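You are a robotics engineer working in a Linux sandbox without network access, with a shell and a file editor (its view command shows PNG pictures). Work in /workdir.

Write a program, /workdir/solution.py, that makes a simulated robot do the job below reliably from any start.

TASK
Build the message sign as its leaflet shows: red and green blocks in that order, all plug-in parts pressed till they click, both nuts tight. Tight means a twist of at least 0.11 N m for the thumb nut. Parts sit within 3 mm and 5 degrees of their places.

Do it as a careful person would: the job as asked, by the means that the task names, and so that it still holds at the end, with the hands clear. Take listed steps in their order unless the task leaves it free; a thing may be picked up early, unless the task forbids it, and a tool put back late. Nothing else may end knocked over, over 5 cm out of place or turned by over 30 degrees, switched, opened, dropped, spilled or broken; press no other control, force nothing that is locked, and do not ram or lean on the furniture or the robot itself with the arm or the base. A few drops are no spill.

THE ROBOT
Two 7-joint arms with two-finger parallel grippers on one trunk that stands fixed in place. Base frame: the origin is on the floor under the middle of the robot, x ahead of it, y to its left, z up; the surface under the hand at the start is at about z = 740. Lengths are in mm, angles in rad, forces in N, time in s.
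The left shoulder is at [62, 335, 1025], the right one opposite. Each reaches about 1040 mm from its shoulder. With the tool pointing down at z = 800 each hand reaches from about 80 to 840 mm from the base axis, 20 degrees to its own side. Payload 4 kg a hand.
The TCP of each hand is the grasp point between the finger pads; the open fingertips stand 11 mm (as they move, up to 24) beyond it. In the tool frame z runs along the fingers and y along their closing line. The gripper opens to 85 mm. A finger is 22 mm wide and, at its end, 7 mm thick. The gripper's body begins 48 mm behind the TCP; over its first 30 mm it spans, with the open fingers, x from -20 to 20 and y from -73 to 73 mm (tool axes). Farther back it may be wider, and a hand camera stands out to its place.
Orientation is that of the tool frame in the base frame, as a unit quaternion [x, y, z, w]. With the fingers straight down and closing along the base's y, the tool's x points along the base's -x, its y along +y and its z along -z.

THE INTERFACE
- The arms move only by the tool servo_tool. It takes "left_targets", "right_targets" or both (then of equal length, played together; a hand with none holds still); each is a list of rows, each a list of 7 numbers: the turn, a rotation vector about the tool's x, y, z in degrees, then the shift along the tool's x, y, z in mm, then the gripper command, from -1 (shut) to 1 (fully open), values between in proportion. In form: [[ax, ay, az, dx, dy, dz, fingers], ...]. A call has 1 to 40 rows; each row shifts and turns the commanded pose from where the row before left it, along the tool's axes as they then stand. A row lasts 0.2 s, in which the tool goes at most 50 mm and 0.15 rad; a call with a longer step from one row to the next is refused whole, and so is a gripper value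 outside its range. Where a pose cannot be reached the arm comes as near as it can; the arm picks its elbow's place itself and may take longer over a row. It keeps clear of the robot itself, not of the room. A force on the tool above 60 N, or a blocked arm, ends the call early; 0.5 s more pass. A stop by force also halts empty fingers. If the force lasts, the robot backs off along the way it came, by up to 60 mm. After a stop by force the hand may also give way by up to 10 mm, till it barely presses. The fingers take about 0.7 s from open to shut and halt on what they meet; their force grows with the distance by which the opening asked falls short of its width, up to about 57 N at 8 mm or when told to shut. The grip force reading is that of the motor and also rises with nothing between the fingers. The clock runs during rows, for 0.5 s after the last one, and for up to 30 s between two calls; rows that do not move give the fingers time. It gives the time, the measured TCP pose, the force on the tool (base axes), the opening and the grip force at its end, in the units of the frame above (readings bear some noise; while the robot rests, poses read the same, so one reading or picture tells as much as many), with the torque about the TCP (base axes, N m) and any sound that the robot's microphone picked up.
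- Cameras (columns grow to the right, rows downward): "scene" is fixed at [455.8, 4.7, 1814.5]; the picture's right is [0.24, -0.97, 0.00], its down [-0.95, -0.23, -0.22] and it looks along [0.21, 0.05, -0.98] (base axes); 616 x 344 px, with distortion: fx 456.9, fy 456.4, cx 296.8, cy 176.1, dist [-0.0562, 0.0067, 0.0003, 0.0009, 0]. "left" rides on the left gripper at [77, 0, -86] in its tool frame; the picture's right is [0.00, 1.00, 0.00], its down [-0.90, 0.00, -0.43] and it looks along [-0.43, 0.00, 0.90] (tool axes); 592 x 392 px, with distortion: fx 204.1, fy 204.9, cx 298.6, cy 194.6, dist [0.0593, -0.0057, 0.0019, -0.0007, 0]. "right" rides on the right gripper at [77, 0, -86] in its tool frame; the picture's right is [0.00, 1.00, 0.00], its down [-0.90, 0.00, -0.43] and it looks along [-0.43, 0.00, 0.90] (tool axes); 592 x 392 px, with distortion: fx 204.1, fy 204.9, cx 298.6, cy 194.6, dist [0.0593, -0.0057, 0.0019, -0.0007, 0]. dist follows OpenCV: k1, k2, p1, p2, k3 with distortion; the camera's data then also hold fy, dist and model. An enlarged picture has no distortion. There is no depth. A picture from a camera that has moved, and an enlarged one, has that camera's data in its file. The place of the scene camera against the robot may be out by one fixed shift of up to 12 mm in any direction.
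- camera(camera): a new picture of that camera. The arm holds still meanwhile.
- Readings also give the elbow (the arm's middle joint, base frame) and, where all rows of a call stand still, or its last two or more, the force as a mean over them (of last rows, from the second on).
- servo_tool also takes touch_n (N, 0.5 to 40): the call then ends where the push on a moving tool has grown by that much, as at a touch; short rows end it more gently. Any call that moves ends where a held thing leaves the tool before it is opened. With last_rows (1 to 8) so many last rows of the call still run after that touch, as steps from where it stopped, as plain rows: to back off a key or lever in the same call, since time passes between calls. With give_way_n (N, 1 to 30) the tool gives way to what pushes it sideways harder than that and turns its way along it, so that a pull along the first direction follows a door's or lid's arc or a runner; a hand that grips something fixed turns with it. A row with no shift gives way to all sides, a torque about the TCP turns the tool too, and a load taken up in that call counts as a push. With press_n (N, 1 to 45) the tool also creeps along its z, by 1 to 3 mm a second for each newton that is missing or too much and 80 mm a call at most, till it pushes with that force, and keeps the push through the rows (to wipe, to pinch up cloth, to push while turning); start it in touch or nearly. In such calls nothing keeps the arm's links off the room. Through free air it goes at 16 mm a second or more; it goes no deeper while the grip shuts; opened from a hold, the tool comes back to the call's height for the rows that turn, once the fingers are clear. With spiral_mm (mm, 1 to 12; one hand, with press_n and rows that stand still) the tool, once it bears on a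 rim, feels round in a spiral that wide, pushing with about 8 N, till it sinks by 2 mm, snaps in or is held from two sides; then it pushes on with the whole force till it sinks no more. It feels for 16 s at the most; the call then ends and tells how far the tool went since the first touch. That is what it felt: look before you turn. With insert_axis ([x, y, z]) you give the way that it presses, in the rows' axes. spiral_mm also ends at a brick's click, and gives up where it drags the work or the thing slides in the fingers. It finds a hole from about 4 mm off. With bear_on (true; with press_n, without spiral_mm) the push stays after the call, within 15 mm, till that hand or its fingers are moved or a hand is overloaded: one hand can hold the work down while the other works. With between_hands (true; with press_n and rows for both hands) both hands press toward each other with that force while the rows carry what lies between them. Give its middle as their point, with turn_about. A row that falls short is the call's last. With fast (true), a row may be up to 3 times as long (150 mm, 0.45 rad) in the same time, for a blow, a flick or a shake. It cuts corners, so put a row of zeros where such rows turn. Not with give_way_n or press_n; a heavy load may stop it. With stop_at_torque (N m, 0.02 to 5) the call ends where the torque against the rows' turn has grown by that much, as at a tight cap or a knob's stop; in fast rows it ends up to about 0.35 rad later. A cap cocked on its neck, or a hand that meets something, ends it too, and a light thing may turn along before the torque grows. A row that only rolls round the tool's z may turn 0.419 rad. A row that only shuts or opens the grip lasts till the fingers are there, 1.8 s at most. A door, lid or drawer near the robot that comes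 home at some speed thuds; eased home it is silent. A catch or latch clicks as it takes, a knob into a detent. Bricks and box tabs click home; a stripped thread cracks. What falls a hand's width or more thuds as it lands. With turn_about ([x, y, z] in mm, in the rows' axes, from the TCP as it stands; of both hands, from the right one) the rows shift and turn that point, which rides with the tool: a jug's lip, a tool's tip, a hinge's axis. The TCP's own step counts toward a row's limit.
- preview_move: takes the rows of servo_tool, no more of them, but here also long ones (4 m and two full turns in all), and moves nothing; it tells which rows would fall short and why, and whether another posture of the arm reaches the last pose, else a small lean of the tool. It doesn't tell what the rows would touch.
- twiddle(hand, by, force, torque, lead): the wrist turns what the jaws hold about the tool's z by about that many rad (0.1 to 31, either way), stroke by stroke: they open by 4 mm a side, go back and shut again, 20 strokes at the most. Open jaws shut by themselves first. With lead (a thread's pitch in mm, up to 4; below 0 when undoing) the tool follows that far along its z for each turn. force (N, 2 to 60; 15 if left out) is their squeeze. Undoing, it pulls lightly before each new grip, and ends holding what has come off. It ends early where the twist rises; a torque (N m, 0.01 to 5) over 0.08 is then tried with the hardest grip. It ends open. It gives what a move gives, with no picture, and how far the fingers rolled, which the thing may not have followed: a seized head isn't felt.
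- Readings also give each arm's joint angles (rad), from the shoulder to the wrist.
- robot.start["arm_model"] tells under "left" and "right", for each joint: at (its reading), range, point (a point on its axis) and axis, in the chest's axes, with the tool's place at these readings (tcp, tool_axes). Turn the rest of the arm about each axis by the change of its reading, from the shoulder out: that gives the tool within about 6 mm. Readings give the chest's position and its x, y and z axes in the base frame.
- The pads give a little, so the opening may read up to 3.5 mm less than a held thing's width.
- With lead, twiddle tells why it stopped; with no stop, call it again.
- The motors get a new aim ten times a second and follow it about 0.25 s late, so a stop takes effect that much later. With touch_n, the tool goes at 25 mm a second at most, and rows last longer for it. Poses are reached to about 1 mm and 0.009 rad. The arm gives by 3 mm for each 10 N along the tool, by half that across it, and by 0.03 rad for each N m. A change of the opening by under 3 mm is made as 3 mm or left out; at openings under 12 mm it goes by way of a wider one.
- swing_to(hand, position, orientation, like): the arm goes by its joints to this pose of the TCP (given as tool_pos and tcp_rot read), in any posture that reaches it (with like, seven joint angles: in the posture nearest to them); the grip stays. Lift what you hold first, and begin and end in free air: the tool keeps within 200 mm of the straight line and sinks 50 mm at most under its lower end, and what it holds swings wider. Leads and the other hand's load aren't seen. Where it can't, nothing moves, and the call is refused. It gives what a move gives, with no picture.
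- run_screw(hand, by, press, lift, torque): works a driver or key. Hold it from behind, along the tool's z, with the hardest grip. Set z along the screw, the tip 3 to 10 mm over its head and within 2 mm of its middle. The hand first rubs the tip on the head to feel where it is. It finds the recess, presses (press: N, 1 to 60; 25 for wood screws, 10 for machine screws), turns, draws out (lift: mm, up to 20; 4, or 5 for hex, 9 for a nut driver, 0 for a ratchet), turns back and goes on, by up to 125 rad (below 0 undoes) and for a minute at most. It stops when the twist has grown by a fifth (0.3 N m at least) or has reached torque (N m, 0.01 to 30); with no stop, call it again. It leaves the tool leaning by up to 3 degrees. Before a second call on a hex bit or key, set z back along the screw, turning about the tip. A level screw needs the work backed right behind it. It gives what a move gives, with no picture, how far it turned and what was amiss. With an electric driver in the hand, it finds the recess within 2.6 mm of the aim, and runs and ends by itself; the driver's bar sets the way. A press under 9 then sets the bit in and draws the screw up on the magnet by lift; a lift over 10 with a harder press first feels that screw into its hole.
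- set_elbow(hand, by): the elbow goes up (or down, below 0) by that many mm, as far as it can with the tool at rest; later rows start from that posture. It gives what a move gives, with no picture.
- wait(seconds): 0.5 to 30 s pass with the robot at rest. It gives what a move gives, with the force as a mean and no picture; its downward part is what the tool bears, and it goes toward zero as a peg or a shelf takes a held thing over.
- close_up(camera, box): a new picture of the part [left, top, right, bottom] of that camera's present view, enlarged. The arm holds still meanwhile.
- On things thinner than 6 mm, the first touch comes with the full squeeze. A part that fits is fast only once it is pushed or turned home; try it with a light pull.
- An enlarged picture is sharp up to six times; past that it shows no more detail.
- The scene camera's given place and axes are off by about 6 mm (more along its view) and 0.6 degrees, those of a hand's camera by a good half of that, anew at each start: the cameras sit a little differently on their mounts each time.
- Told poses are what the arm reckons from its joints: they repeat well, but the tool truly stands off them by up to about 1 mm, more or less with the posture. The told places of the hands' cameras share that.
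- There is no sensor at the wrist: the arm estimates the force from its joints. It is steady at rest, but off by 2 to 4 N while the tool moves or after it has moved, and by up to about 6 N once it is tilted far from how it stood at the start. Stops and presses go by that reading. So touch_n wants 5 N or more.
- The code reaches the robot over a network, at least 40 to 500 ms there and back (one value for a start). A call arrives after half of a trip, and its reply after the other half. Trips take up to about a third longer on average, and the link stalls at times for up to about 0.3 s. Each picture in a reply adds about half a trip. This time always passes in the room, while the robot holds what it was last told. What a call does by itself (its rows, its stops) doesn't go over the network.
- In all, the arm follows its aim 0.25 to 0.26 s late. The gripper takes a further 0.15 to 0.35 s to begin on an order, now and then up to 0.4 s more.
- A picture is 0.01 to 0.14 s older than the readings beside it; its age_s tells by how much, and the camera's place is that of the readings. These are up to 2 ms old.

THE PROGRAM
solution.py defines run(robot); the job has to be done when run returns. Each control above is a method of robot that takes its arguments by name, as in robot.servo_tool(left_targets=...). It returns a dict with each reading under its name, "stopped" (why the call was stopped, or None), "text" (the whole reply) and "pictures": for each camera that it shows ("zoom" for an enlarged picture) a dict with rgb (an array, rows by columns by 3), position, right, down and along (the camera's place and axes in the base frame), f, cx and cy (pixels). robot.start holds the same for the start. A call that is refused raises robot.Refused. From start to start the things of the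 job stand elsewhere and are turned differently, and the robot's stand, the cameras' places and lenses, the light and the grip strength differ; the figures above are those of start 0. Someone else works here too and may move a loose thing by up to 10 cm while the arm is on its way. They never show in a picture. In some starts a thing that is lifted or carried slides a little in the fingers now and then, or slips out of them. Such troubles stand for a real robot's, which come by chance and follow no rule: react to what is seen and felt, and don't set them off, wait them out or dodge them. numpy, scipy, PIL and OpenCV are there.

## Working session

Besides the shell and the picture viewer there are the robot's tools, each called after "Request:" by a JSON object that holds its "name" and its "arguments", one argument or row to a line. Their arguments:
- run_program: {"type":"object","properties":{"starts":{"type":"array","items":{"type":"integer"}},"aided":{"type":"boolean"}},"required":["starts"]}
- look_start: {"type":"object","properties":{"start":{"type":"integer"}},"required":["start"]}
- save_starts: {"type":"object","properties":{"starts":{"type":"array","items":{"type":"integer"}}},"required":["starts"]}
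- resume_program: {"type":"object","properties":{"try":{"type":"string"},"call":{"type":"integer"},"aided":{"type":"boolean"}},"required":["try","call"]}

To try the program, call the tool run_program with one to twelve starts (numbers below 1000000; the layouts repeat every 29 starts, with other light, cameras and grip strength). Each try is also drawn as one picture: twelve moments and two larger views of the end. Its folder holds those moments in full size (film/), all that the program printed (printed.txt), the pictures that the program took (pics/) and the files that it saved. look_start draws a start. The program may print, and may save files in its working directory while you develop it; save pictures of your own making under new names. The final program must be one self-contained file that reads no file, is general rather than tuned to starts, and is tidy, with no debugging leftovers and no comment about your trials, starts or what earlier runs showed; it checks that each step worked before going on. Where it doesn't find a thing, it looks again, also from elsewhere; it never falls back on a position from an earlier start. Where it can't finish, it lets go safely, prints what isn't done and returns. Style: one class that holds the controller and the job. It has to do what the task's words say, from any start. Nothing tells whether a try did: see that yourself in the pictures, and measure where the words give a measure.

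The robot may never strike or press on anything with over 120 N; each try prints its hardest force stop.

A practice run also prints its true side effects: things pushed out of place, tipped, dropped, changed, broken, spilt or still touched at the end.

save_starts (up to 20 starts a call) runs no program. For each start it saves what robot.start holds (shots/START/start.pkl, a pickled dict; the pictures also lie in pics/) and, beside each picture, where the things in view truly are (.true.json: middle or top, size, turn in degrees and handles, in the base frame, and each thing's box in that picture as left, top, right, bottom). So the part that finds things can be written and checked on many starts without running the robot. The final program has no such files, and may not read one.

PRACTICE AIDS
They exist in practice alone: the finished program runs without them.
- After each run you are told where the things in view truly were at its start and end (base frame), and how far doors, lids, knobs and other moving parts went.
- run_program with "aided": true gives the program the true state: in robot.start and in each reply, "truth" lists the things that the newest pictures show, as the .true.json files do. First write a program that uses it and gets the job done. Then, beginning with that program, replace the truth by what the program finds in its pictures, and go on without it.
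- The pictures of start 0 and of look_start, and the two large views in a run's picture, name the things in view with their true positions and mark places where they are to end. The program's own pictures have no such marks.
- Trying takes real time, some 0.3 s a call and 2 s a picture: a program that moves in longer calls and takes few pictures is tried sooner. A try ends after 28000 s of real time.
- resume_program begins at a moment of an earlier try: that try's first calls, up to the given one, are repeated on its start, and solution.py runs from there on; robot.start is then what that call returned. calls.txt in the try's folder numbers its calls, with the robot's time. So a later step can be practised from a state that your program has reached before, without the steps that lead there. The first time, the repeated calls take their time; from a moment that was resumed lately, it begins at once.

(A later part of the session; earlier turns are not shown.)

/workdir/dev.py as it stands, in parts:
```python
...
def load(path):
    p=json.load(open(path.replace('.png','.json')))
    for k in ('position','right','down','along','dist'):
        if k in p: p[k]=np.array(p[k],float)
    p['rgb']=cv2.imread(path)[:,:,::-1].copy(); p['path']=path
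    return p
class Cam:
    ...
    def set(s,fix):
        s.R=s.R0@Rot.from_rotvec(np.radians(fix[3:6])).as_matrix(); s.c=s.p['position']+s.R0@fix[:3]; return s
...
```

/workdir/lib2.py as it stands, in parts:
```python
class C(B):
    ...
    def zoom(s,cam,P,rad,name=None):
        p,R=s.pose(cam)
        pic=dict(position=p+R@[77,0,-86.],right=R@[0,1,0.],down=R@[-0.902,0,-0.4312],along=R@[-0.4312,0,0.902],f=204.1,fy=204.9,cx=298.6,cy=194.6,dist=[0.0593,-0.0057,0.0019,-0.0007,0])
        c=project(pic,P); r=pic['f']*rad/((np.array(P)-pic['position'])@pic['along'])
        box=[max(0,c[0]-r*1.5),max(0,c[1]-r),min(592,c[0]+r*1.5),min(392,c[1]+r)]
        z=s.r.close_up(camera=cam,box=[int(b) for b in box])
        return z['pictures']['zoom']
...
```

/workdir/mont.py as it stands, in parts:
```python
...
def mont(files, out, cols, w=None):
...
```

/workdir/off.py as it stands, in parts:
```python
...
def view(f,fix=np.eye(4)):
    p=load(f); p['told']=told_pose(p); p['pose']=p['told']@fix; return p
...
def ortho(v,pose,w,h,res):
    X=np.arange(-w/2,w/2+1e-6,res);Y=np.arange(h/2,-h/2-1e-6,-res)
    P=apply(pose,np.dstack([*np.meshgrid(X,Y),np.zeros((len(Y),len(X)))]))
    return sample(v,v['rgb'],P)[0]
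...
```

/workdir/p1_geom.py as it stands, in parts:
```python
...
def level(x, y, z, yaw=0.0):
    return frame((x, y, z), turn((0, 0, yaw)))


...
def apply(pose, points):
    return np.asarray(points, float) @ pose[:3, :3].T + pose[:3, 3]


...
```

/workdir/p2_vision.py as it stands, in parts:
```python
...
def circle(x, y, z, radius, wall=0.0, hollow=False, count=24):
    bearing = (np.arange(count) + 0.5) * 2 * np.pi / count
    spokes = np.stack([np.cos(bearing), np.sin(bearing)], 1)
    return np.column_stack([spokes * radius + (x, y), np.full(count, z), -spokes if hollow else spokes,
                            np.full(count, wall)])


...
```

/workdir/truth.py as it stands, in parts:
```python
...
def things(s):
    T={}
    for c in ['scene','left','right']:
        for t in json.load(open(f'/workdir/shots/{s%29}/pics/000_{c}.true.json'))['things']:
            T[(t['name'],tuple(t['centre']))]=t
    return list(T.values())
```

```bash
cd /workdir && cat ex8.py && cat truth.py && cat off.py && cat tmp/sv.py
```

```text
    def sign_model(self):
        """The edges that the sign shows as it now stands."""
        kinds = [kind for kind, _ in self.built]
        top = next((kind for kind in ("bezel", "surround", "board") if kind in kinds), "plate")
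        part = PARTS[top]
        edges = edges_in((1, 0, -1), outline(0, 0, 24, 344, 58, 24)) if top == "surround" else part["edges"]
        edges = edges + part["seat"] * np.eye(9)[2]
        for kind, x in self.built:
            if top == "board" and kind != "board":
                own = PARTS[kind]["edges"][::7] + (x, 0, PARTS[kind]["seat"], *[0] * 6)
                edges = np.vstack([edges[np.abs(edges[:, 0] - x) > PARTS[kind]["size"][0] / 2], own])
        return dict(part, edges=edges, size=(*part["size"][:2], part["seat"] + part["size"][2]))

    def seat(self, kind, x):
        return self.sign @ frame((x, 0, PARTS[kind]["seat"]))

    def pick(self, hand, thing, grasp):
        kind, part = thing["kind"], PARTS[thing["kind"]]
        self.grip(hand, part["width"] + 14)
        self.travel(hand, self.raised(hand, thing["pose"] @ grasp @ frame((0, 0, -130 if is_long(kind) else -65)), 0))
        view = self.shoot(hand, apply(thing["pose"], corners(kind, 20)))
        thing["pose"], shows = locate(kind, view, thing["pose"], 12, 4)
        goal = thing["pose"] @ grasp
        self.move(hand, self.raised(hand, goal, goal[2, 3] + 22))
        self.move(hand, goal, step=5, touch_n=10)
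        print('pick',kind,self.now['stopped'],self.grip(hand, 0))
        self.hold[hand] = np.linalg.inv(self.measured(hand)) @ thing["pose"]
        if self.now[hand+'_finger_gap']<5:
            self.grip(hand,60); self.travel(hand,shifted(goal,(0,0,200))); v=self.shoot(hand); thing['pose']=locate(kind,v,thing['pose'],110,15)[0]
            return self.pick(hand,thing,grasp)
        self.move(hand, self.raised(hand, goal, goal[2, 3] + 22), step=12)

    def sight(self, hand, kind, x):
        held = self.measured(hand) @ self.hold[hand]
        view = self.shoot(hand, np.vstack([apply(held, corners(kind, 8)), apply(self.sign, corners("plate", 8) if is_long(kind) else around((x, 0, 18), 60))]))
        doubt = (2, 0.7, 1.5, 0.7, 2, 0.4) if is_long(kind) else (2, 0.7, 1.5, 1, 3, 1 if PARTS[kind]["period"] else 0.01)
        held, agree, left = fit(PARTS[kind], [view], view["tool"] @ self.hold[hand], doubt)
        ch=np.linalg.inv(view["tool"] @ self.hold[hand]) @ held
        print(' held',round(agree,2),ch[:3,3],turn_of(ch[:3,:3]),left)
        self.hold[hand] = np.linalg.inv(view["tool"]) @ held
        view["boxes"] += [body(kind, held)] + [body(k, self.seat(k, at) @ frame((0,0,-1))) for k, at in self.built if not is_long(k)]
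        sign, agree, left = fit(self.sign_model(), [view], self.sign, (2, 2, 0.7, 0.1, 0.1, 0.3))
        print(' sign',round(agree,2),sign[:3,3],round(yaw_of(sign),2),left)
        self.sign = sign

    def check(self, hand, kind, x, yaw):
        self.grip(hand, 85)
        self.travel(hand, self.viewpoint(hand, self.seat(kind, x)[:3,3], 260 if is_long(kind) else 170, yaw, 25))
        view = self.shoot(hand, apply(self.seat(kind, x), corners(kind, 30)))
        pose, agree, left = fit(PARTS[kind], [view], self.seat(kind, x), (2,2,2,2,2,2))
        ch=np.linalg.inv(self.seat(kind, x)) @ pose
        print(' CHECK',kind,round(agree,2),ch[:3,3],turn_of(ch[:3,:3]),left)

    def stack(self, hand, kind, turned):
        goal = lambda up: shifted(self.seat(kind, 0) @ spin(turned), UP * up) @ np.linalg.inv(self.hold[hand])
        over = STUD_TOP - PARTS[kind]["seat"]
        self.travel(hand, shifted(goal(over + 12), (-78, 0, 0)))
        self.sight(hand, kind, 0)
        self.move(hand, goal(over + 22))
        self.settle(hand, goal(over + 2))
        end = 1 - min(0, PARTS[kind]["tips"]) if kind in ("window", "bezel") else 1
        self.move(hand, goal(end), step=4, touch_n=7)
        print('stack',kind,bool(self.now['stopped']),self.measured(hand)[2,3]-goal(end)[2,3],self.now[hand+'_ft_force'],self.now[hand+'_torque'])
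        self.sight(hand, kind, 0)
        self.grip(hand, PARTS[kind]["width"] + 10)
        self.move(hand, goal(30))
        self.check(hand, kind, 0, 180)
        self.built.append((kind, 0))

    def plug(self, hand, kind, x, turned):
        goal = lambda up, dx=0: self.seat(kind, x + dx) @ frame((0,0,up)) @ spin(turned) @ np.linalg.inv(self.hold[hand])
        self.travel(hand, goal(42) @ frame((-20, 0, 0)))
        self.sight(hand, kind, x)
        self.move(hand, goal(24, -0.5))
        self.settle(hand, goal(11, -0.5))
        self.move(hand, goal(-1), step=2, touch_n=6)
        st=lambda t: print('  ',t,(np.linalg.inv(self.seat(kind,x)@spin(turned))@self.measured(hand)@self.hold[hand])[:3,3],self.now[hand+'_ft_force'],notes(self.heard))
        st('touch')
        for f in (15,25,35,45):
            self.move(hand,rest=6,press_n=f); st(f)
            if 'snap' in self.heard: break
        self.move(hand,rest=6,press_n=2); st('off')
        self.grip(hand, PARTS[kind]["width"] + 8)
        self.move(hand, goal(30))
        self.check(hand, kind, x, yaw_and_lean(goal(0))[0])
        self.built.append((kind, x))

    def screw(self, hand, x, turned):
        goal = lambda up: self.seat("nut", x) @ frame((0,0,up)) @ spin(turned) @ np.linalg.inv(self.hold[hand])
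        self.travel(hand, goal(25) @ frame((-30, 0, 0)))
        self.sight(hand, "nut", x)
        self.move(hand, goal(30))
        self.settle(hand, goal(13))
        self.move(hand, goal(0), step=2, touch_n=6)
        st=lambda t: print('  ',t,(np.linalg.inv(self.seat("nut",x))@self.measured(hand)@self.hold[hand])[:3,3],self.now[hand+'_ft_force'],self.now[hand+'_torque'],notes(self.now['text']))
        st('touch'); self.shoot(hand)
        for k in range(3):
            self.now=self.robot.twiddle(hand=hand,by=31,lead=1.0,torque=0.18); st('tw'); self.shoot(hand)
            if 'twist' in self.now['text'] or 'tight' in self.now['text']: break
        self.aim[hand]=self.measured(hand); self.grip(hand,40)
        self.move(hand,shifted(self.aim[hand],(0,0,30)))
        self.check(hand,"nut",x,180)


def run(robot):
    np.set_printoptions(suppress=True,precision=2,linewidth=170)
    j=Job(robot)
    j.fix={'left':frame([-1.18,.24,-.62],turn([.21,.17,-.04])),'right':frame([-1.52,-5.17,-.5],turn([-.16,.03,-.2]))}
    j.sign=level(665,-13,740,97)
    T=lambda k,x,y,z,yaw: dict(kind=k,pose=level(x,y,z,yaw))
    j.pick('left',T('board',503,236,754,88),grasp_of('board')); j.stack('left','board',0)
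    j.pick('left',T('green',595,409,740,109),grasp_of('green')); j.plug('left','green',SLOTS[0],0)
    j.pick('left',T('red',600,216,740,65),grasp_of('red')); j.plug('left','red',SLOTS[1],0)
    j.pick('left',T('red',631,282,740,89),grasp_of('red')); j.plug('left','red',SLOTS[2],0)
    j.pick('right',T('green',603,-322,740,-35),grasp_of('green')); j.plug('right','green',SLOTS[3],180)
    j.pick('left',T('buzzer',548,-4,740,0),grasp_of('buzzer')); j.plug('left','buzzer',END_SLOT,0)
    j.pick('right',T('card',543,-418,740,74),grasp_of('card')); j.plug('right','card',-END_SLOT,180)
    j.pick('right',T('surround',488,-163,740,-90),grasp_of('surround')); j.stack('right','surround',180)
    h='left'; j.grip(h,85)
    hook=lambda x,z: (lambda R: frame(np.array([x,254,z])-R[:3,2]*11+R[:3,0]*11,R[:3,:3]))(tool_pose((0,0,0),170,leaning(-10,25)))
    j.travel(h,hook(838,770)); j.shoot(h); j.move(h,hook(838,735),step=3,touch_n=5); print('hook',j.measured(h)[2,3]-hook(838,740)[2,3])
    j.move(h,hook(838,741.2)); j.shoot(h); j.move(h,shifted(hook(838,741.2),(-45,8,0)),step=5); print(j.now[h+'_ft_force']); j.shoot(h); j.move(h,shifted(hook(838,780),(-40,8,0))); j.shoot(h)
    j.pick('left',T('window',757,260,754,80),grasp_of('window')); j.stack('left','window',0)
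    j.pick('right',T('bezel',784,-171,754,-90),grasp_of('bezel')); j.stack('right','bezel',180)
    j.travel('right',tool_pose((692,-428,850),180))
    v=j.shoot('right'); p,sh=locate('nut',v,level(730,-430,740,0),70,0)
    j.pick('right',dict(kind='nut',pose=p),grasp_of('nut')); j.screw('right',-STUD,270)
import json,numpy as np
def things(s):
    T={}
    for c in ['scene','left','right']:
        for t in json.load(open(f'/workdir/shots/{s%29}/pics/000_{c}.true.json'))['things']:
            T[(t['name'],tuple(t['centre']))]=t
    return list(T.values())
exec(open('/workdir/p1_geom.py').read()+open('/workdir/p2_vision.py').read()+open('/workdir/p2b_survey.py').read())
import glob,json,time
from dev import load,grid as gridim,edges as edges1d
from mont import mont
np.set_printoptions(suppress=True,precision=2,linewidth=170)
def view(f,fix=np.eye(4)):
    p=load(f); p['told']=told_pose(p); p['pose']=p['told']@fix; return p
def show(p): return np.r_[p[:3,3],yaw_and_lean(p@frame((0,0,0),DOWN))[0],yaw_and_lean(p@frame((0,0,0),DOWN))[1]]
def draw(v,part,pose):
    im=np.ascontiguousarray(v['rgb'][:,:,::-1]).copy()
    l,n=silhouette(v,part["edges"],pose)
    for x,y in project(v,apply(pose,l)):
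        if 0<=x<im.shape[1]-1 and 0<=y<im.shape[0]-1: im[int(round(y)),int(round(x))]=(255,0,255)
    return im
def ortho(v,pose,w,h,res):
    X=np.arange(-w/2,w/2+1e-6,res);Y=np.arange(h/2,-h/2-1e-6,-res)
    P=apply(pose,np.dstack([*np.meshgrid(X,Y),np.zeros((len(Y),len(X)))]))
    return sample(v,v['rgb'],P)[0]
import pickle
def boxed(v,hand,fix=np.eye(4),gap=85):
    st=pickle.load(open('/workdir/shots/0/start.pkl','rb'))
    mount=np.linalg.inv(frame(st[hand+'_tool_pos'],Rotation.from_quat(st[hand+'_tcp_rot']).as_matrix()))@told_pose(st['pictures'][hand])
    v['tool']=v['told']@np.linalg.inv(mount); v['pose']=v['told']@fix
    v['boxes']=[(v['tool']@frame(m),np.add(h,1.)) for m,h in hand_boxes(gap)[:-1]]; return v
import sys; sys.path.insert(0,'/workdir')
exec(open('/workdir/off.py').read())
from truth import things
N={'red':'red dot','green':'green dot','card':'controller','buzzer':'buzzer','nut':'thumb','surround':'sign sur','plate':'sign back','board':'driver','bezel':'sign bez','window':'sign win'}
for s in range(12):
    fs=sorted(glob.glob(f'runs/008_start{s}/pics/*zoom.png')); vs=[boxed(view(f),'left') for k,f in enumerate(fs) if k!=2]
    T=things(s); t0=time.time(); bare,like=table_maps(vs); out=[]
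    taken=np.zeros_like(bare)
    for t in T:
        if t['size'][0]>300: taken|=footprint('plate',level(*t['centre'],t['yaw']),4)
    for k in SMALL:
        tr=[np.array(t['centre'][:2]) for t in T if t['name'].startswith(N[k]) and 'holder' not in t['name']]
        P=peaks(like[k]*~taken,30); good=[(sc,min(np.linalg.norm(p-q) for q in tr)) for p,sc in P]
        out.append(f"{k}:{sum(d<16 for _,d in good)}/{len(tr)} min {min([sc for sc,d in good if d<16] or [0]):.2f} err {max([d for sc,d in good if d<16] or [0]):.0f} false {max([sc for sc,d in good if d>=16] or [0]):.2f}")
    print(s,' | '.join(out)); t1=time.time()
    if s<3 or s>9:
      taken[:]=False
      for k in LIES:
        p=find_long(k,vs,taken); taken|=footprint(k,p,20); t=[t for t in T if t['name'].startswith(N[k])][0]
        if np.linalg.norm(p[:2,3]-t['centre'][:2])>9: print('      WRONG',t['centre'],t['yaw'])
      print(time.time()-t1)
```

```bash
cd /workdir && cat dev.py mont.py | head -80; ls runs | tail -30; python3 -c "
from truth import things
for t in things(0): print(t['name'],t['centre'],t['size'],t['yaw'], t.get('handles'))
"
```

```text
import numpy as np, cv2, json, glob, os
from scipy.spatial.transform import Rotation as Rot
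from scipy.optimize import least_squares
def load(path):
    p=json.load(open(path.replace('.png','.json')))
    for k in ('position','right','down','along','dist'):
        if k in p: p[k]=np.array(p[k],float)
    p['rgb']=cv2.imread(path)[:,:,::-1].copy(); p['path']=path
    return p
class Cam:
    def __init__(s,p,fix=np.zeros(6)):
        s.p=p; R=np.stack([p['right'],p['down'],p['along']],1); u,_,v=np.linalg.svd(R); s.R0=u@v
        s.set(fix); s.rgb=p['rgb']
    def set(s,fix):
        s.R=s.R0@Rot.from_rotvec(np.radians(fix[3:6])).as_matrix(); s.c=s.p['position']+s.R0@fix[:3]; return s
    def proj(s,P):
        p=s.p; d=(np.asarray(P,float)-s.c)@s.R; x=d[...,0]/d[...,2]; y=d[...,1]/d[...,2]
        if p.get('dist') is not None:
            k1,k2,p1,p2,k3=p['dist']; r2=x*x+y*y; g=1+r2*(k1+r2*(k2+r2*k3))
            x,y=x*g+2*p1*x*y+p2*(r2+2*x*x), y*g+p1*(r2+2*y*y)+2*p2*x*y
        return np.stack([p['cx']+p['f']*x,p['cy']+p.get('fy',p['f'])*y],-1)
    def ortho(s,c,yaw,w,h,res):
        a=np.radians(yaw);u=np.array([np.cos(a),np.sin(a),0]);v=np.array([-np.sin(a),np.cos(a),0])
        X=np.arange(-w/2,w/2+1e-6,res);Y=np.arange(h/2,-h/2-1e-6,-res)
        P=np.array(c,float)+X[None,:,None]*u+Y[:,None,None]*v
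        m=s.proj(P).astype(np.float32)
        return cv2.remap(s.rgb,m[...,0],m[...,1],cv2.INTER_CUBIC),P
def grid(im,w,h,res,step=5,x0=0):
    im=np.ascontiguousarray(im[:,:,::-1]).copy()
    for x in np.arange(np.ceil((x0-w/2)/step)*step,x0+w/2,step):
        u=int(round((x-x0+w/2)/res)); cv2.line(im,(u,0),(u,8),(255,0,255),1); cv2.line(im,(u,im.shape[0]//2-4),(u,im.shape[0]//2+4),(255,0,255),1)
        if x%10==0: cv2.putText(im,str(int(x)),(u-12,20),0,0.4,(255,0,255))
    for y in np.arange(np.ceil(-h/2/step)*step,h/2,step):
        v=int(round((h/2-y)/res)); cv2.line(im,(0,v),(8,v),(255,0,255),1); cv2.putText(im,str(int(y)),(10,v+4),0,0.4,(255,0,255))
    return im
def edges(prof,xs,thr=6):
    from scipy.ndimage import gaussian_filter1d
    g=gaussian_filter1d(prof.astype(float),1.5,order=1); a=np.abs(g); out=[]
    for i in range(2,len(a)-2):
        if a[i]>thr/3 and a[i]>=a[i-1] and a[i]>a[i+1]:
            d=(a[i-1]-a[i+1])/(2*(a[i-1]-2*a[i]+a[i+1])); out.append((round(float(xs[i]+d*(xs[1]-xs[0])),2),int(g[i]*3)))
    return out
import cv2, numpy as np, sys
def mont(files, out, cols, w=None):
    ims=[cv2.imread(f) if isinstance(f,str) else f for f in files]
    if w: ims=[cv2.resize(i,(w,int(i.shape[0]*w/i.shape[1])),interpolation=cv2.INTER_AREA if w<i.shape[1] else cv2.INTER_CUBIC) for i in ims]
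    H=max(i.shape[0] for i in ims); W=max(i.shape[1] for i in ims)
    rows=(len(ims)+cols-1)//cols
    M=np.zeros((rows*H,cols*W,3),np.uint8)
    for k,i in enumerate(ims):
        M[k//cols*H:k//cols*H+i.shape[0],k%cols*W:k%cols*W+i.shape[1]]=i
    cv2.imwrite(out,M)
if __name__=='__main__':
    mont(sys.argv[4:],sys.argv[1],int(sys.argv[2]),int(sys.argv[3]) or None)
002_start1
004_start0
005_start0
006_start0
007_start0
008_start0
008_start1
008_start10
008_start11
008_start2
008_start3
008_start4
008_start5
008_start6
008_start7
008_start8
008_start9
009_start0
010_start0
011_start0
012_start0
013_start3
sign back plate [665.0, -13.0, 764.0] [344.0, 58.0, 48.0] -83.0 None
driver board [503.0, 236.0, 758.0] [332.0, 44.0, 8.0] -92.0 None
sign surround [488.0, -163.0, 752.0] [344.0, 58.0, 24.0] -90.0 None
sign window [791.0, 254.0, 755.0] [344.0, 58.0, 3.0] -100.0 None
sign bezel [784.0, -171.0, 756.0] [344.0, 58.0, 5.0] -90.0 None
green dot matrix block [595.0, 409.0, 747.0] [38.0, 38.0, 14.0] 109.0 None
red dot matrix block [676.0, 381.0, 747.0] [38.0, 38.0, 14.0] -37.0 None
red dot matrix block [570.0, -224.0, 747.0] [38.0, 38.0, 14.0] -148.0 None
green dot matrix block [603.0, -322.0, 747.0] [38.0, 38.0, 14.0] -35.0 None
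red dot matrix block [600.0, 216.0, 747.0] [38.0, 38.0, 14.0] -115.0 None
red dot matrix block [631.0, 282.0, 747.0] [38.0, 38.0, 14.0] -91.0 None
controller card [543.0, -418.0, 747.0] [20.0, 38.0, 14.0] 74.0 None
buzzer [548.0, -4.0, 748.0] [18.0, 18.0, 15.0] 95.0 None
thumb nut [854.0, -69.0, 747.0] [22.0, 22.0, 15.0] 180.0 None
thumb nut [692.0, -428.0, 747.0] [22.0, 22.0, 15.0] -108.0 None
parts rest [503.0, 236.0, 747.0] [220.0, 72.0, 14.0] -92.0 None
```

View /workdir/start0/pics/000_scene.png

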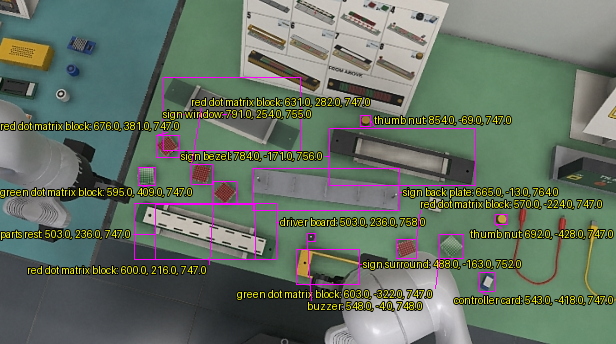

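```bash
cd /workdir && cat > tmp/maps.py <<'E'
import sys; sys.path.insert(0,'/workdir')
exec(open('/workdir/off.py').read())
from truth import things
col={'sign back':(160,160,160),'driver':(255,255,255),'sign sur':(0,160,255),'sign win':(200,200,120),'sign bez':(60,60,60),'green':(0,200,0),'red':(0,0,255),'contr':(255,80,0),'buzzer':(0,0,0),'thumb':(0,220,255),'parts':(90,120,150)}
ims=[]
S=0.24
for s in range(29):
    im=np.full((int(620*S),int(1300*S),3),(110,140,110),np.uint8)
    P=lambda p:(int((650-p[1])*S),int((1000-p[0])*S))
    for sy in (335,-335): cv2.circle(im,P((62,sy)),int(720*S),(200,220,200),1)
    for t in sorted(things(s),key=lambda t:not t['name'].startswith('parts')):
        c=next((v for k,v in col.items() if t['name'].startswith(k)),(255,0,255))
        L,W,_=t['size']; q=apply(level(*t['centre'],t['yaw']),[(L/2,W/2,0),(L/2,-W/2,0),(-L/2,-W/2,0),(-L/2,W/2,0)])
        cv2.fillPoly(im,[np.int32([P(p) for p in q])],c)
    cv2.putText(im,str(s),(2,14),0,0.5,(255,255,255)); im[:,-1]=0; im[-1]=0; ims.append(im)
mont(ims,'tmp/maps.png',4)
names=set(t['name'] for s in range(29) for t in things(s)); print(names)
E
python3 tmp/maps.py
```

```text
{'sign surround', 'controller card', 'sign bezel', 'red dot matrix block', 'buzzer holder', 'thumb nut', 'buzzer', 'driver board', 'sign back plate', 'sign window', 'green dot matrix block', 'parts rest'}
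```

View /workdir/tmp/maps.png

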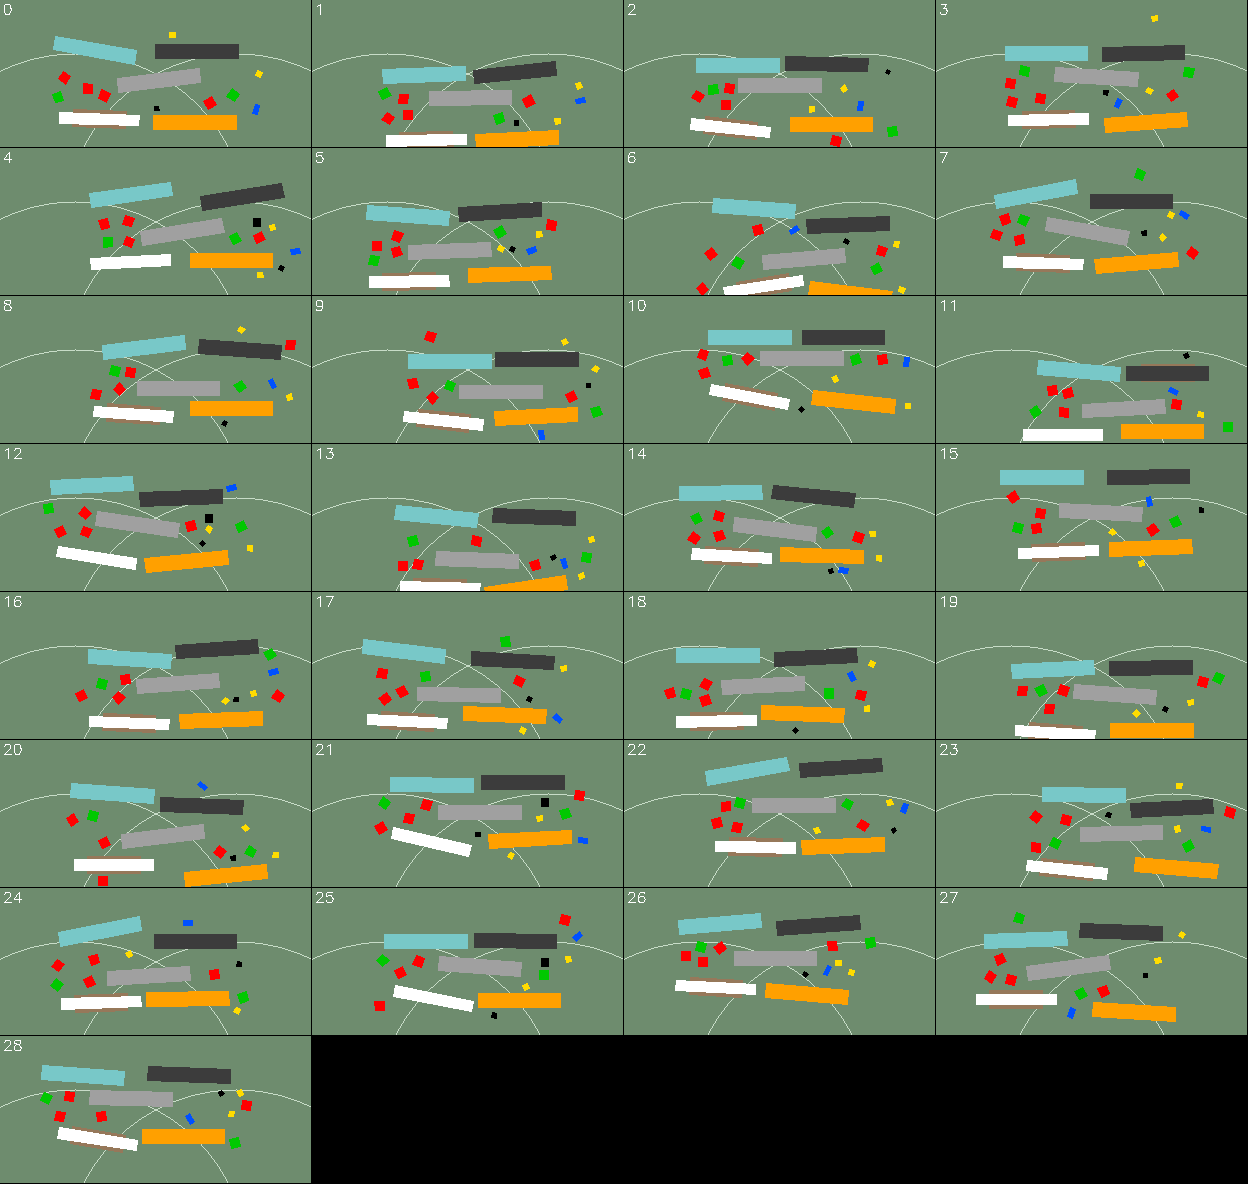

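```bash
cd /workdir && python3 -c "
from truth import things
for s in range(29):
    T=things(s)
    for t in T:
        if 'holder' in t['name']: print(s,t, [ (u['centre'],u['size']) for u in T if u['name']=='buzzer'])
for s in range(29):
    T=things(s)
    print(s,[(t['name'][:8],t['centre'][:2]) for t in T if t['size'][0]<100 and t['centre'][0]>760], [(t['name'][5:8],t['centre'][:2],t['yaw']) for t in T if t['name'] in('sign window','sign bezel','sign back plate')])
"; ls runs/008_start4/pics | head -30
```

```text
4 {'name': 'buzzer holder', 'centre': [690.0, -420.0, 745.0], 'size': [30.0, 30.0, 10.0], 'yaw': -90.0, 'tilt': 0, 'foot_top_z': [740.0, 750.0], 'box': [272, 203, 289, 220]} [([499.0, -523.0, 748.0], [18.0, 18.0, 15.0])]
12 {'name': 'buzzer holder', 'centre': [690.0, -220.0, 745.0], 'size': [30.0, 30.0, 10.0], 'yaw': -90.0, 'tilt': 0, 'foot_top_z': [740.0, 750.0], 'box': [249, 220, 266, 235]} [([584.0, -195.0, 748.0], [18.0, 18.0, 15.0])]
21 {'name': 'buzzer holder', 'centre': [740.0, -320.0, 745.0], 'size': [30.0, 30.0, 10.0], 'yaw': -90.0, 'tilt': 0, 'foot_top_z': [740.0, 750.0]} [([606.0, -42.0, 748.0], [18.0, 18.0, 15.0])]
25 {'name': 'buzzer holder', 'centre': [690.0, -320.0, 745.0], 'size': [30.0, 30.0, 10.0], 'yaw': -90.0, 'tilt': 0, 'foot_top_z': [740.0, 750.0], 'box': [216, 225, 235, 241]} [([469.0, -110.0, 748.0], [18.0, 18.0, 15.0])]
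0 [('thumb nu', [854.0, -69.0])] [('bac', [665.0, -13.0], -83.0), ('win', [791.0, 254.0], -100.0), ('bez', [784.0, -171.0], -90.0)]
1 [] [('bac', [591.0, -10.0], 91.0), ('win', [689.0, 183.0], -88.0), ('bez', [697.0, -195.0], -84.0)]
2 [] [('bac', [644.0, 0.0], -90.0), ('win', [728.0, 175.0], -90.0), ('bez', [732.0, -195.0], -91.0)]
3 [('thumb nu', [924.0, -262.0])] [('bac', [679.0, -19.0], -93.0), ('win', [778.0, 190.0], -90.0), ('bez', [777.0, -215.0], -89.0)]
4 [] [('bac', [649.0, -109.0], -81.0), ('win', [805.0, 104.0], -82.0), ('bez', [796.0, -359.0], -81.0)]
5 [] [('bac', [570.0, 77.0], -88.0), ('win', [719.0, 249.0], -94.0), ('bez', [733.0, -135.0], -87.0)]
6 [] [('bac', [538.0, -100.0], -85.0), ('win', [748.0, 109.0], -94.0), ('bez', [678.0, -285.0], -88.0)]
7 [('green do', [889.0, -200.0])] [('bac', [653.0, 20.0], 80.0), ('win', [808.0, 233.0], -79.0), ('bez', [778.0, -165.0], -90.0)]
8 [('red dot ', [796.0, -560.0]), ('thumb nu', [858.0, -356.0])] [('bac', [614.0, -93.0], -90.0), ('win', [784.0, 50.0], -83.0), ('bez', [776.0, -351.0], -94.0)]
9 [('red dot ', [830.0, 156.0]), ('thumb nu', [810.0, -403.0])] [('bac', [600.0, -137.0], -90.0), ('win', [728.0, 75.0], -90.0), ('bez', [735.0, -287.0], -90.0)]
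10 [] [('bac', [740.0, -92.0], -90.0), ('win', [828.0, 125.0], -90.0), ('bez', [828.0, -265.0], -90.0)]
11 [] [('bac', [530.0, -132.0], -87.0), ('win', [688.0, 55.0], -95.0), ('bez', [678.0, -315.0], -90.0)]
12 [('controll', [817.0, -316.0])] [('bac', [665.0, 76.0], -98.0), ('win', [828.0, 267.0], -87.0), ('bez', [776.0, -105.0], -88.0)]
13 [] [('bac', [517.0, -39.0], -92.0), ('win', [698.0, 131.0], -96.0), ('bez', [696.0, -276.0], -92.0)]
14 [] [('bac', [644.0, 21.0], -97.0), ('win', [796.0, 247.0], -89.0), ('bez', [782.0, -139.0], -96.0)]
15 [('red dot ', [779.0, 328.0]), ('controll', [762.0, -239.0])] [('bac', [714.0, -36.0], -93.0), ('win', [862.0, 208.0], -90.0), ('bez', [862.0, -235.0], -89.0)]
16 [] [('bac', [618.0, -91.0], -86.0), ('win', [721.0, 109.0], -93.0), ('bez', [762.0, -254.0], -86.0)]
17 [('green do', [793.0, -156.0])] [('bac', [572.0, 37.0], -91.0), ('win', [753.0, 267.0], -97.0), ('bez', [713.0, -186.0], -93.0)]
18 [] [('bac', [611.0, 70.0], -87.0), ('win', [734.0, 259.0], -90.0), ('bez', [728.0, -149.0], -87.0)]
19 [] [('bac', [572.0, -95.0], -94.0), ('win', [677.0, 162.0], -87.0), ('bez', [683.0, -246.0], -89.0)]
20 [('controll', [808.0, -193.0])] [('bac', [597.0, -29.0], -83.0), ('win', [776.0, 181.0], -94.0), ('bez', [724.0, -190.0], -92.0)]
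21 [('red dot ', [768.0, -465.0])] [('bac', [697.0, -49.0], -90.0), ('win', [812.0, 150.0], -91.0), ('bez', [824.0, -228.0], -90.0)]
22 [] [('bac', [727.0, -59.0], -90.0), ('win', [870.0, 136.0], -80.0), ('bez', [884.0, -253.0], -86.0)]
23 [('thumb nu', [808.0, -364.0])] [('bac', [611.0, -123.0], -89.0), ('win', [771.0, 33.0], -91.0), ('bez', [714.0, -333.0], -87.0)]
24 [('controll', [854.0, -132.0])] [('bac', [633.0, 30.0], -87.0), ('win', [819.0, 233.0], -79.0), ('bez', [778.0, -165.0], -90.0)]
25 [('red dot ', [868.0, -405.0]), ('controll', [797.0, -458.0])] [('bac', [672.0, -50.0], -94.0), ('win', [778.0, 175.0], -90.0), ('bez', [779.0, -198.0], -91.0)]
26 [('green do', [771.0, -378.0])] [('bac', [705.0, 19.0], -90.0), ('win', [849.0, 250.0], -85.0), ('bez', [844.0, -161.0], -86.0)]
27 [('green do', [874.0, 303.0]), ('thumb nu', [805.0, -376.0])] [('bac', [667.0, 99.0], -82.0), ('win', [782.0, 277.0], -88.0), ('bez', [817.0, -121.0], -92.0)]
28 [('buzzer', [762.0, -271.0]), ('thumb nu', [763.0, -352.0])] [('bac', [739.0, 103.0], -91.0), ('win', [836.0, 305.0], -94.0), ('bez', [837.0, -138.0], -92.0)]
000_left.json
000_left.png
000_right.json
000_right.png
000_scene.json
000_scene.png
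004_zoom.json
004_zoom.png
006_zoom.json
006_zoom.png
008_zoom.json
008_zoom.png
012_zoom.json
012_zoom.png
015_zoom.json
015_zoom.png
017_zoom.json
017_zoom.png
```

```bash
cd /workdir && python3 mont.py tmp/m.png 2 640 runs/008_start4/pics/*zoom.png
```

```text
(no output)
```

View /workdir/tmp/m.png

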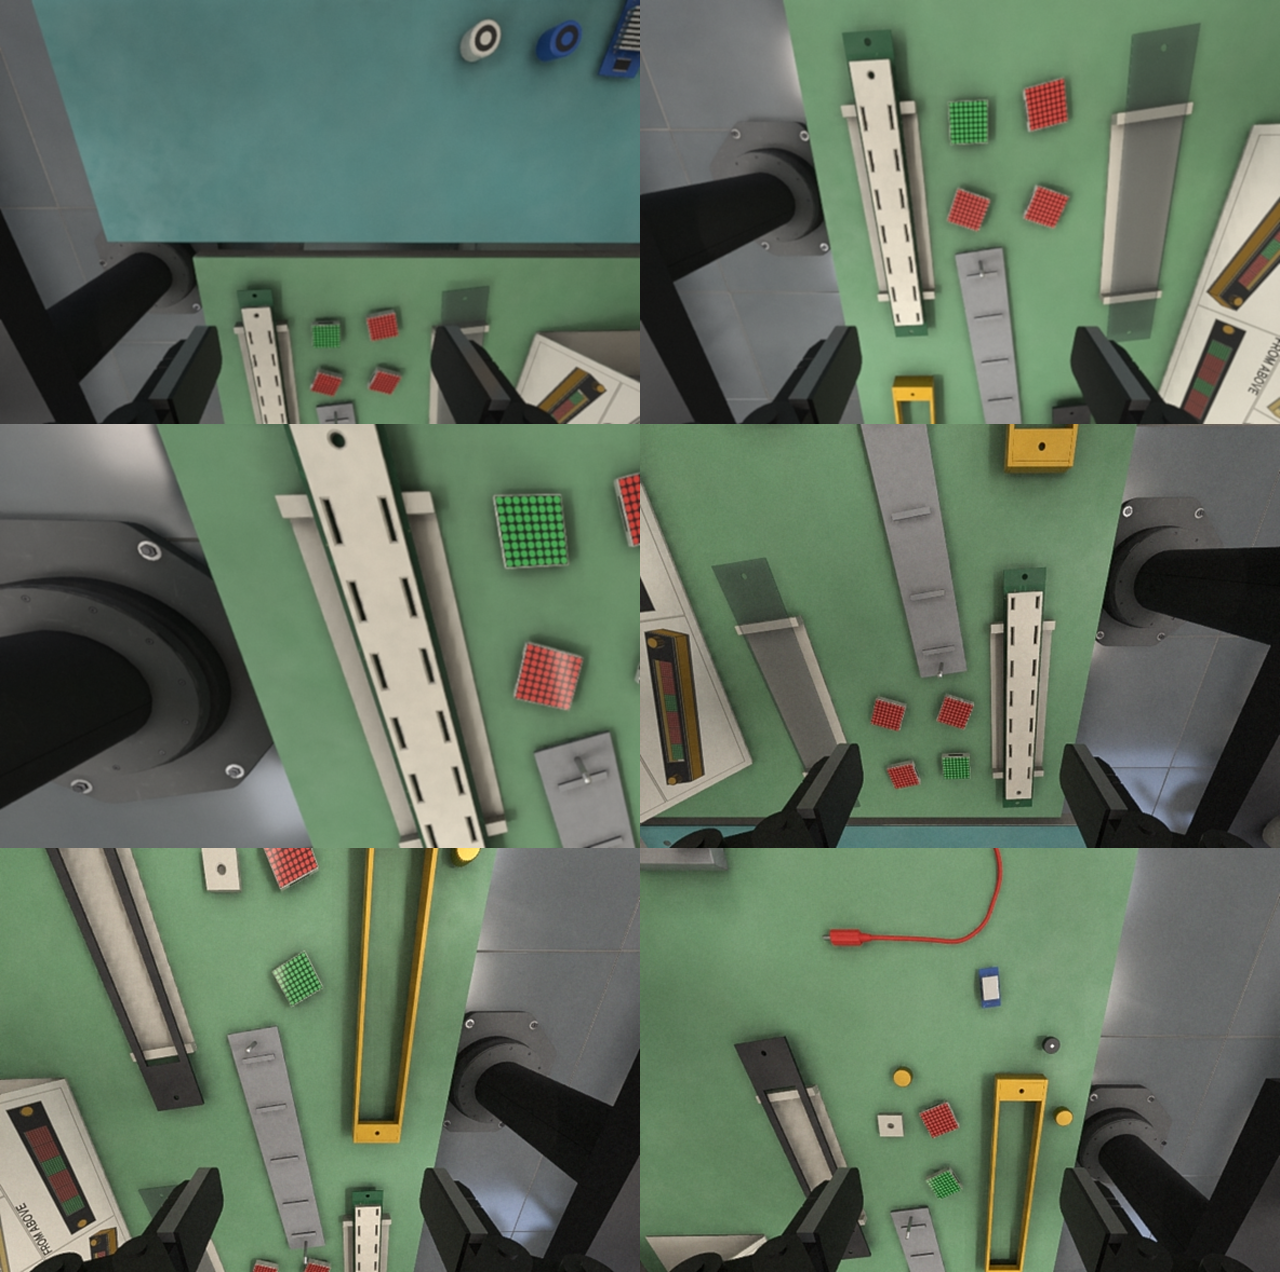

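```bash
cd /workdir && python3 -c "
from truth import things
for s in range(29):
    for t in things(s):
        if t.get('tilt',0) or t['name']=='buzzer': print(s,t['name'],t['centre'],t['size'],t.get('tilt'),t.get('foot_top_z'))
"; python3 - <<'E'
import sys; sys.path.insert(0,'/workdir')
import os; os.chdir('/workdir')
exec(open('/workdir/off.py').read())
from truth import things
ims=[]
for s in range(12):
    fs=sorted(glob.glob(f'runs/008_start{s}/pics/*zoom.png')); vs=[view(f) for f in fs]
    t=[t for t in things(s) if t['name']=='buzzer'][0]
    v=min(vs[3:],key=lambda v:np.linalg.norm(v['pose'][:2,3]-t['centre'][:2]))
    ims.append(ortho(v,level(*t['centre']),60,60,0.3)[:,:,::-1])
mont(ims,'tmp/m.png',6)
E
```

```text
0 buzzer [548.0, -4.0, 748.0] [18.0, 18.0, 15.0] 0 [740.0, 755.0]
1 buzzer [488.0, -201.0, 748.0] [18.0, 18.0, 15.0] 0 [740.0, 755.0]
2 buzzer [700.0, -450.0, 748.0] [18.0, 18.0, 15.0] 0 [740.0, 755.0]
3 buzzer [613.0, -58.0, 748.0] [18.0, 18.0, 15.0] 0 [740.0, 755.0]
4 buzzer [499.0, -523.0, 748.0] [18.0, 18.0, 15.0] 0 [740.0, 755.0]
5 buzzer [577.0, -186.0, 748.0] [18.0, 18.0, 15.0] 0 [740.0, 755.0]
6 buzzer [610.0, -277.0, 748.0] [18.0, 18.0, 15.0] 0 [740.0, 755.0]
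7 buzzer [644.0, -218.0, 748.0] [18.0, 18.0, 15.0] 0 [740.0, 755.0]
8 buzzer [469.0, -287.0, 748.0] [18.0, 18.0, 15.0] 0 [740.0, 755.0]
9 buzzer [626.0, -503.0, 748.0] [18.0, 18.0, 15.0] 0 [740.0, 755.0]
10 buzzer [527.0, -91.0, 748.0] [18.0, 18.0, 15.0] 0 [740.0, 755.0]
11 buzzer [751.0, -395.0, 748.0] [18.0, 18.0, 15.0] 0 [740.0, 755.0]
12 buzzer [584.0, -195.0, 748.0] [18.0, 18.0, 15.0] 0 [740.0, 755.0]
13 buzzer [528.0, -357.0, 748.0] [18.0, 18.0, 15.0] 0 [740.0, 755.0]
14 buzzer [470.0, -214.0, 748.0] [18.0, 18.0, 15.0] 0 [740.0, 755.0]
15 buzzer [724.0, -456.0, 748.0] [18.0, 18.0, 15.0] 0 [740.0, 755.0]
16 buzzer [552.0, -334.0, 748.0] [18.0, 18.0, 15.0] 0 [740.0, 755.0]
17 buzzer [551.0, -257.0, 748.0] [18.0, 18.0, 15.0] 0 [740.0, 755.0]
18 buzzer [424.0, -64.0, 748.0] [18.0, 18.0, 15.0] 0 [740.0, 755.0]
19 buzzer [511.0, -307.0, 748.0] [18.0, 18.0, 15.0] 0 [740.0, 755.0]
20 buzzer [507.0, -322.0, 748.0] [18.0, 18.0, 15.0] 0 [740.0, 755.0]
21 buzzer [606.0, -42.0, 748.0] [18.0, 18.0, 15.0] 0 [740.0, 755.0]
22 buzzer [624.0, -475.0, 748.0] [18.0, 18.0, 15.0] 0 [740.0, 755.0]
23 buzzer [687.0, -69.0, 748.0] [18.0, 18.0, 15.0] 0 [740.0, 755.0]
24 buzzer [682.0, -347.0, 748.0] [18.0, 18.0, 15.0] 0 [740.0, 755.0]
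25 buzzer [469.0, -110.0, 748.0] [18.0, 18.0, 15.0] 0 [740.0, 755.0]
26 buzzer [639.0, -105.0, 748.0] [18.0, 18.0, 15.0] 0 [740.0, 755.0]
27 buzzer [636.0, -224.0, 748.0] [18.0, 18.0, 15.0] 0 [740.0, 755.0]
28 buzzer [762.0, -271.0, 748.0] [18.0, 18.0, 15.0] 0 [740.0, 755.0]
```

View /workdir/tmp/m.png

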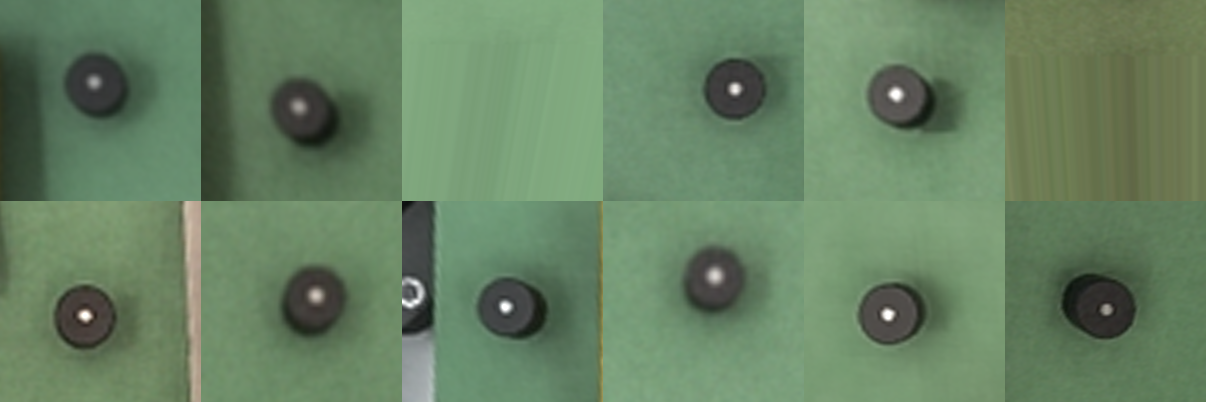

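```bash
cd /workdir && python3 mont.py tmp/m.png 5 256 $(for s in $(seq 0 28); do echo shots/$s/pics/000_scene.png; done); python3 - <<'E'
import pickle,numpy as np
st=pickle.load(open('/workdir/shots/0/start.pkl','rb'))
a=st['arm_model']['left']; s,e,w=np.array(a['point'])[[1,3,5]]
print(np.linalg.norm(e-s),np.linalg.norm(w-e),np.linalg.norm(a['tcp']-w),a['range'])
for k in range(29):
    st=pickle.load(open(f'/workdir/shots/{k}/start.pkl','rb')); print(k,st['left_tool_pos'],st['right_tool_pos'],np.round(st['left_joint angles'],1),np.round(st['right_joint angles'],1)) if k%3==0 else 0
E
```

```text
420.7964115816579 314.43633695869187 309.40219779439184 [[-3.05433, 3.05433], [-2.19911, 2.19911], [-3.05433, 3.05433], [0.03491, 2.53073], [-3.05433, 3.05433], [-2.04204, 2.04204], [-3.05433, 3.05433]]
0 [510.0, 364.9, 1053.8] [450.5, -92.0, 1064.9] [ 0.3  0.4  0.6  1.4 -0.2  1.4 -2.8] [ 0.3  0.4 -0.4  1.3  0.2  1.4  2.5]
3 [428.9, 334.6, 1055.6] [447.7, -105.8, 1077.0] [ 2.1 -0.7  1.3  1.7  0.7  1.6  2.3] [ 0.2  0.4 -0.5  1.3  0.2  1.5  2.5]
6 [492.9, 229.4, 1004.1] [484.8, -245.8, 1068.3] [-0.5  0.7 -1.3  1.5  0.7  1.4  2.3] [-0.5  0.5 -1.2  1.4  0.5  1.5  2.5]
9 [440.3, 131.9, 1074.2] [498.4, -216.4, 1062.6] [ 0.1  0.3 -0.5  1.4  0.2  1.4  2.5] [-0.3  0.5 -0.9  1.4  0.4  1.5  2.6]
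12 [429.7, 332.4, 1075.6] [525.8, -134.9, 1004.9] [-1.   0.7 -1.7  1.6  0.7  1.6  2.4] [ 0.   0.6 -0.6  1.3  0.3  1.4  2.5]
15 [542.9, 315.0, 984.5] [523.4, -146.3, 988.5] [-0.5  0.7 -1.   1.4  0.6  1.3  2.6] [ 0.   0.6 -0.6  1.4  0.3  1.3  2.5]
18 [410.3, 357.3, 1085.2] [376.3, -2.7, 1010.7] [ 2.  -0.6  1.3  1.7  0.6  1.6  2.5] [ 0.8  0.4 -0.   1.5  0.   1.3  2.3]
21 [442.0, 316.3, 1051.5] [527.7, -129.4, 983.5] [-0.9  0.7 -1.6  1.6  0.7  1.6  2.4] [ 0.1  0.6 -0.6  1.3  0.3  1.3  2.5]
24 [560.8, 305.5, 983.5] [453.7, -75.5, 1072.7] [-0.5  0.7 -1.1  1.4  0.7  1.4  2.6] [ 0.3  0.4 -0.4  1.3  0.2  1.5  2.4]
27 [416.4, 350.0, 1077.1] [372.0, -53.5, 1056.8] [ 2.  -0.7  1.3  1.7  0.7  1.7  2.4] [ 0.6  0.3 -0.2  1.5  0.   1.4  2.4]
```

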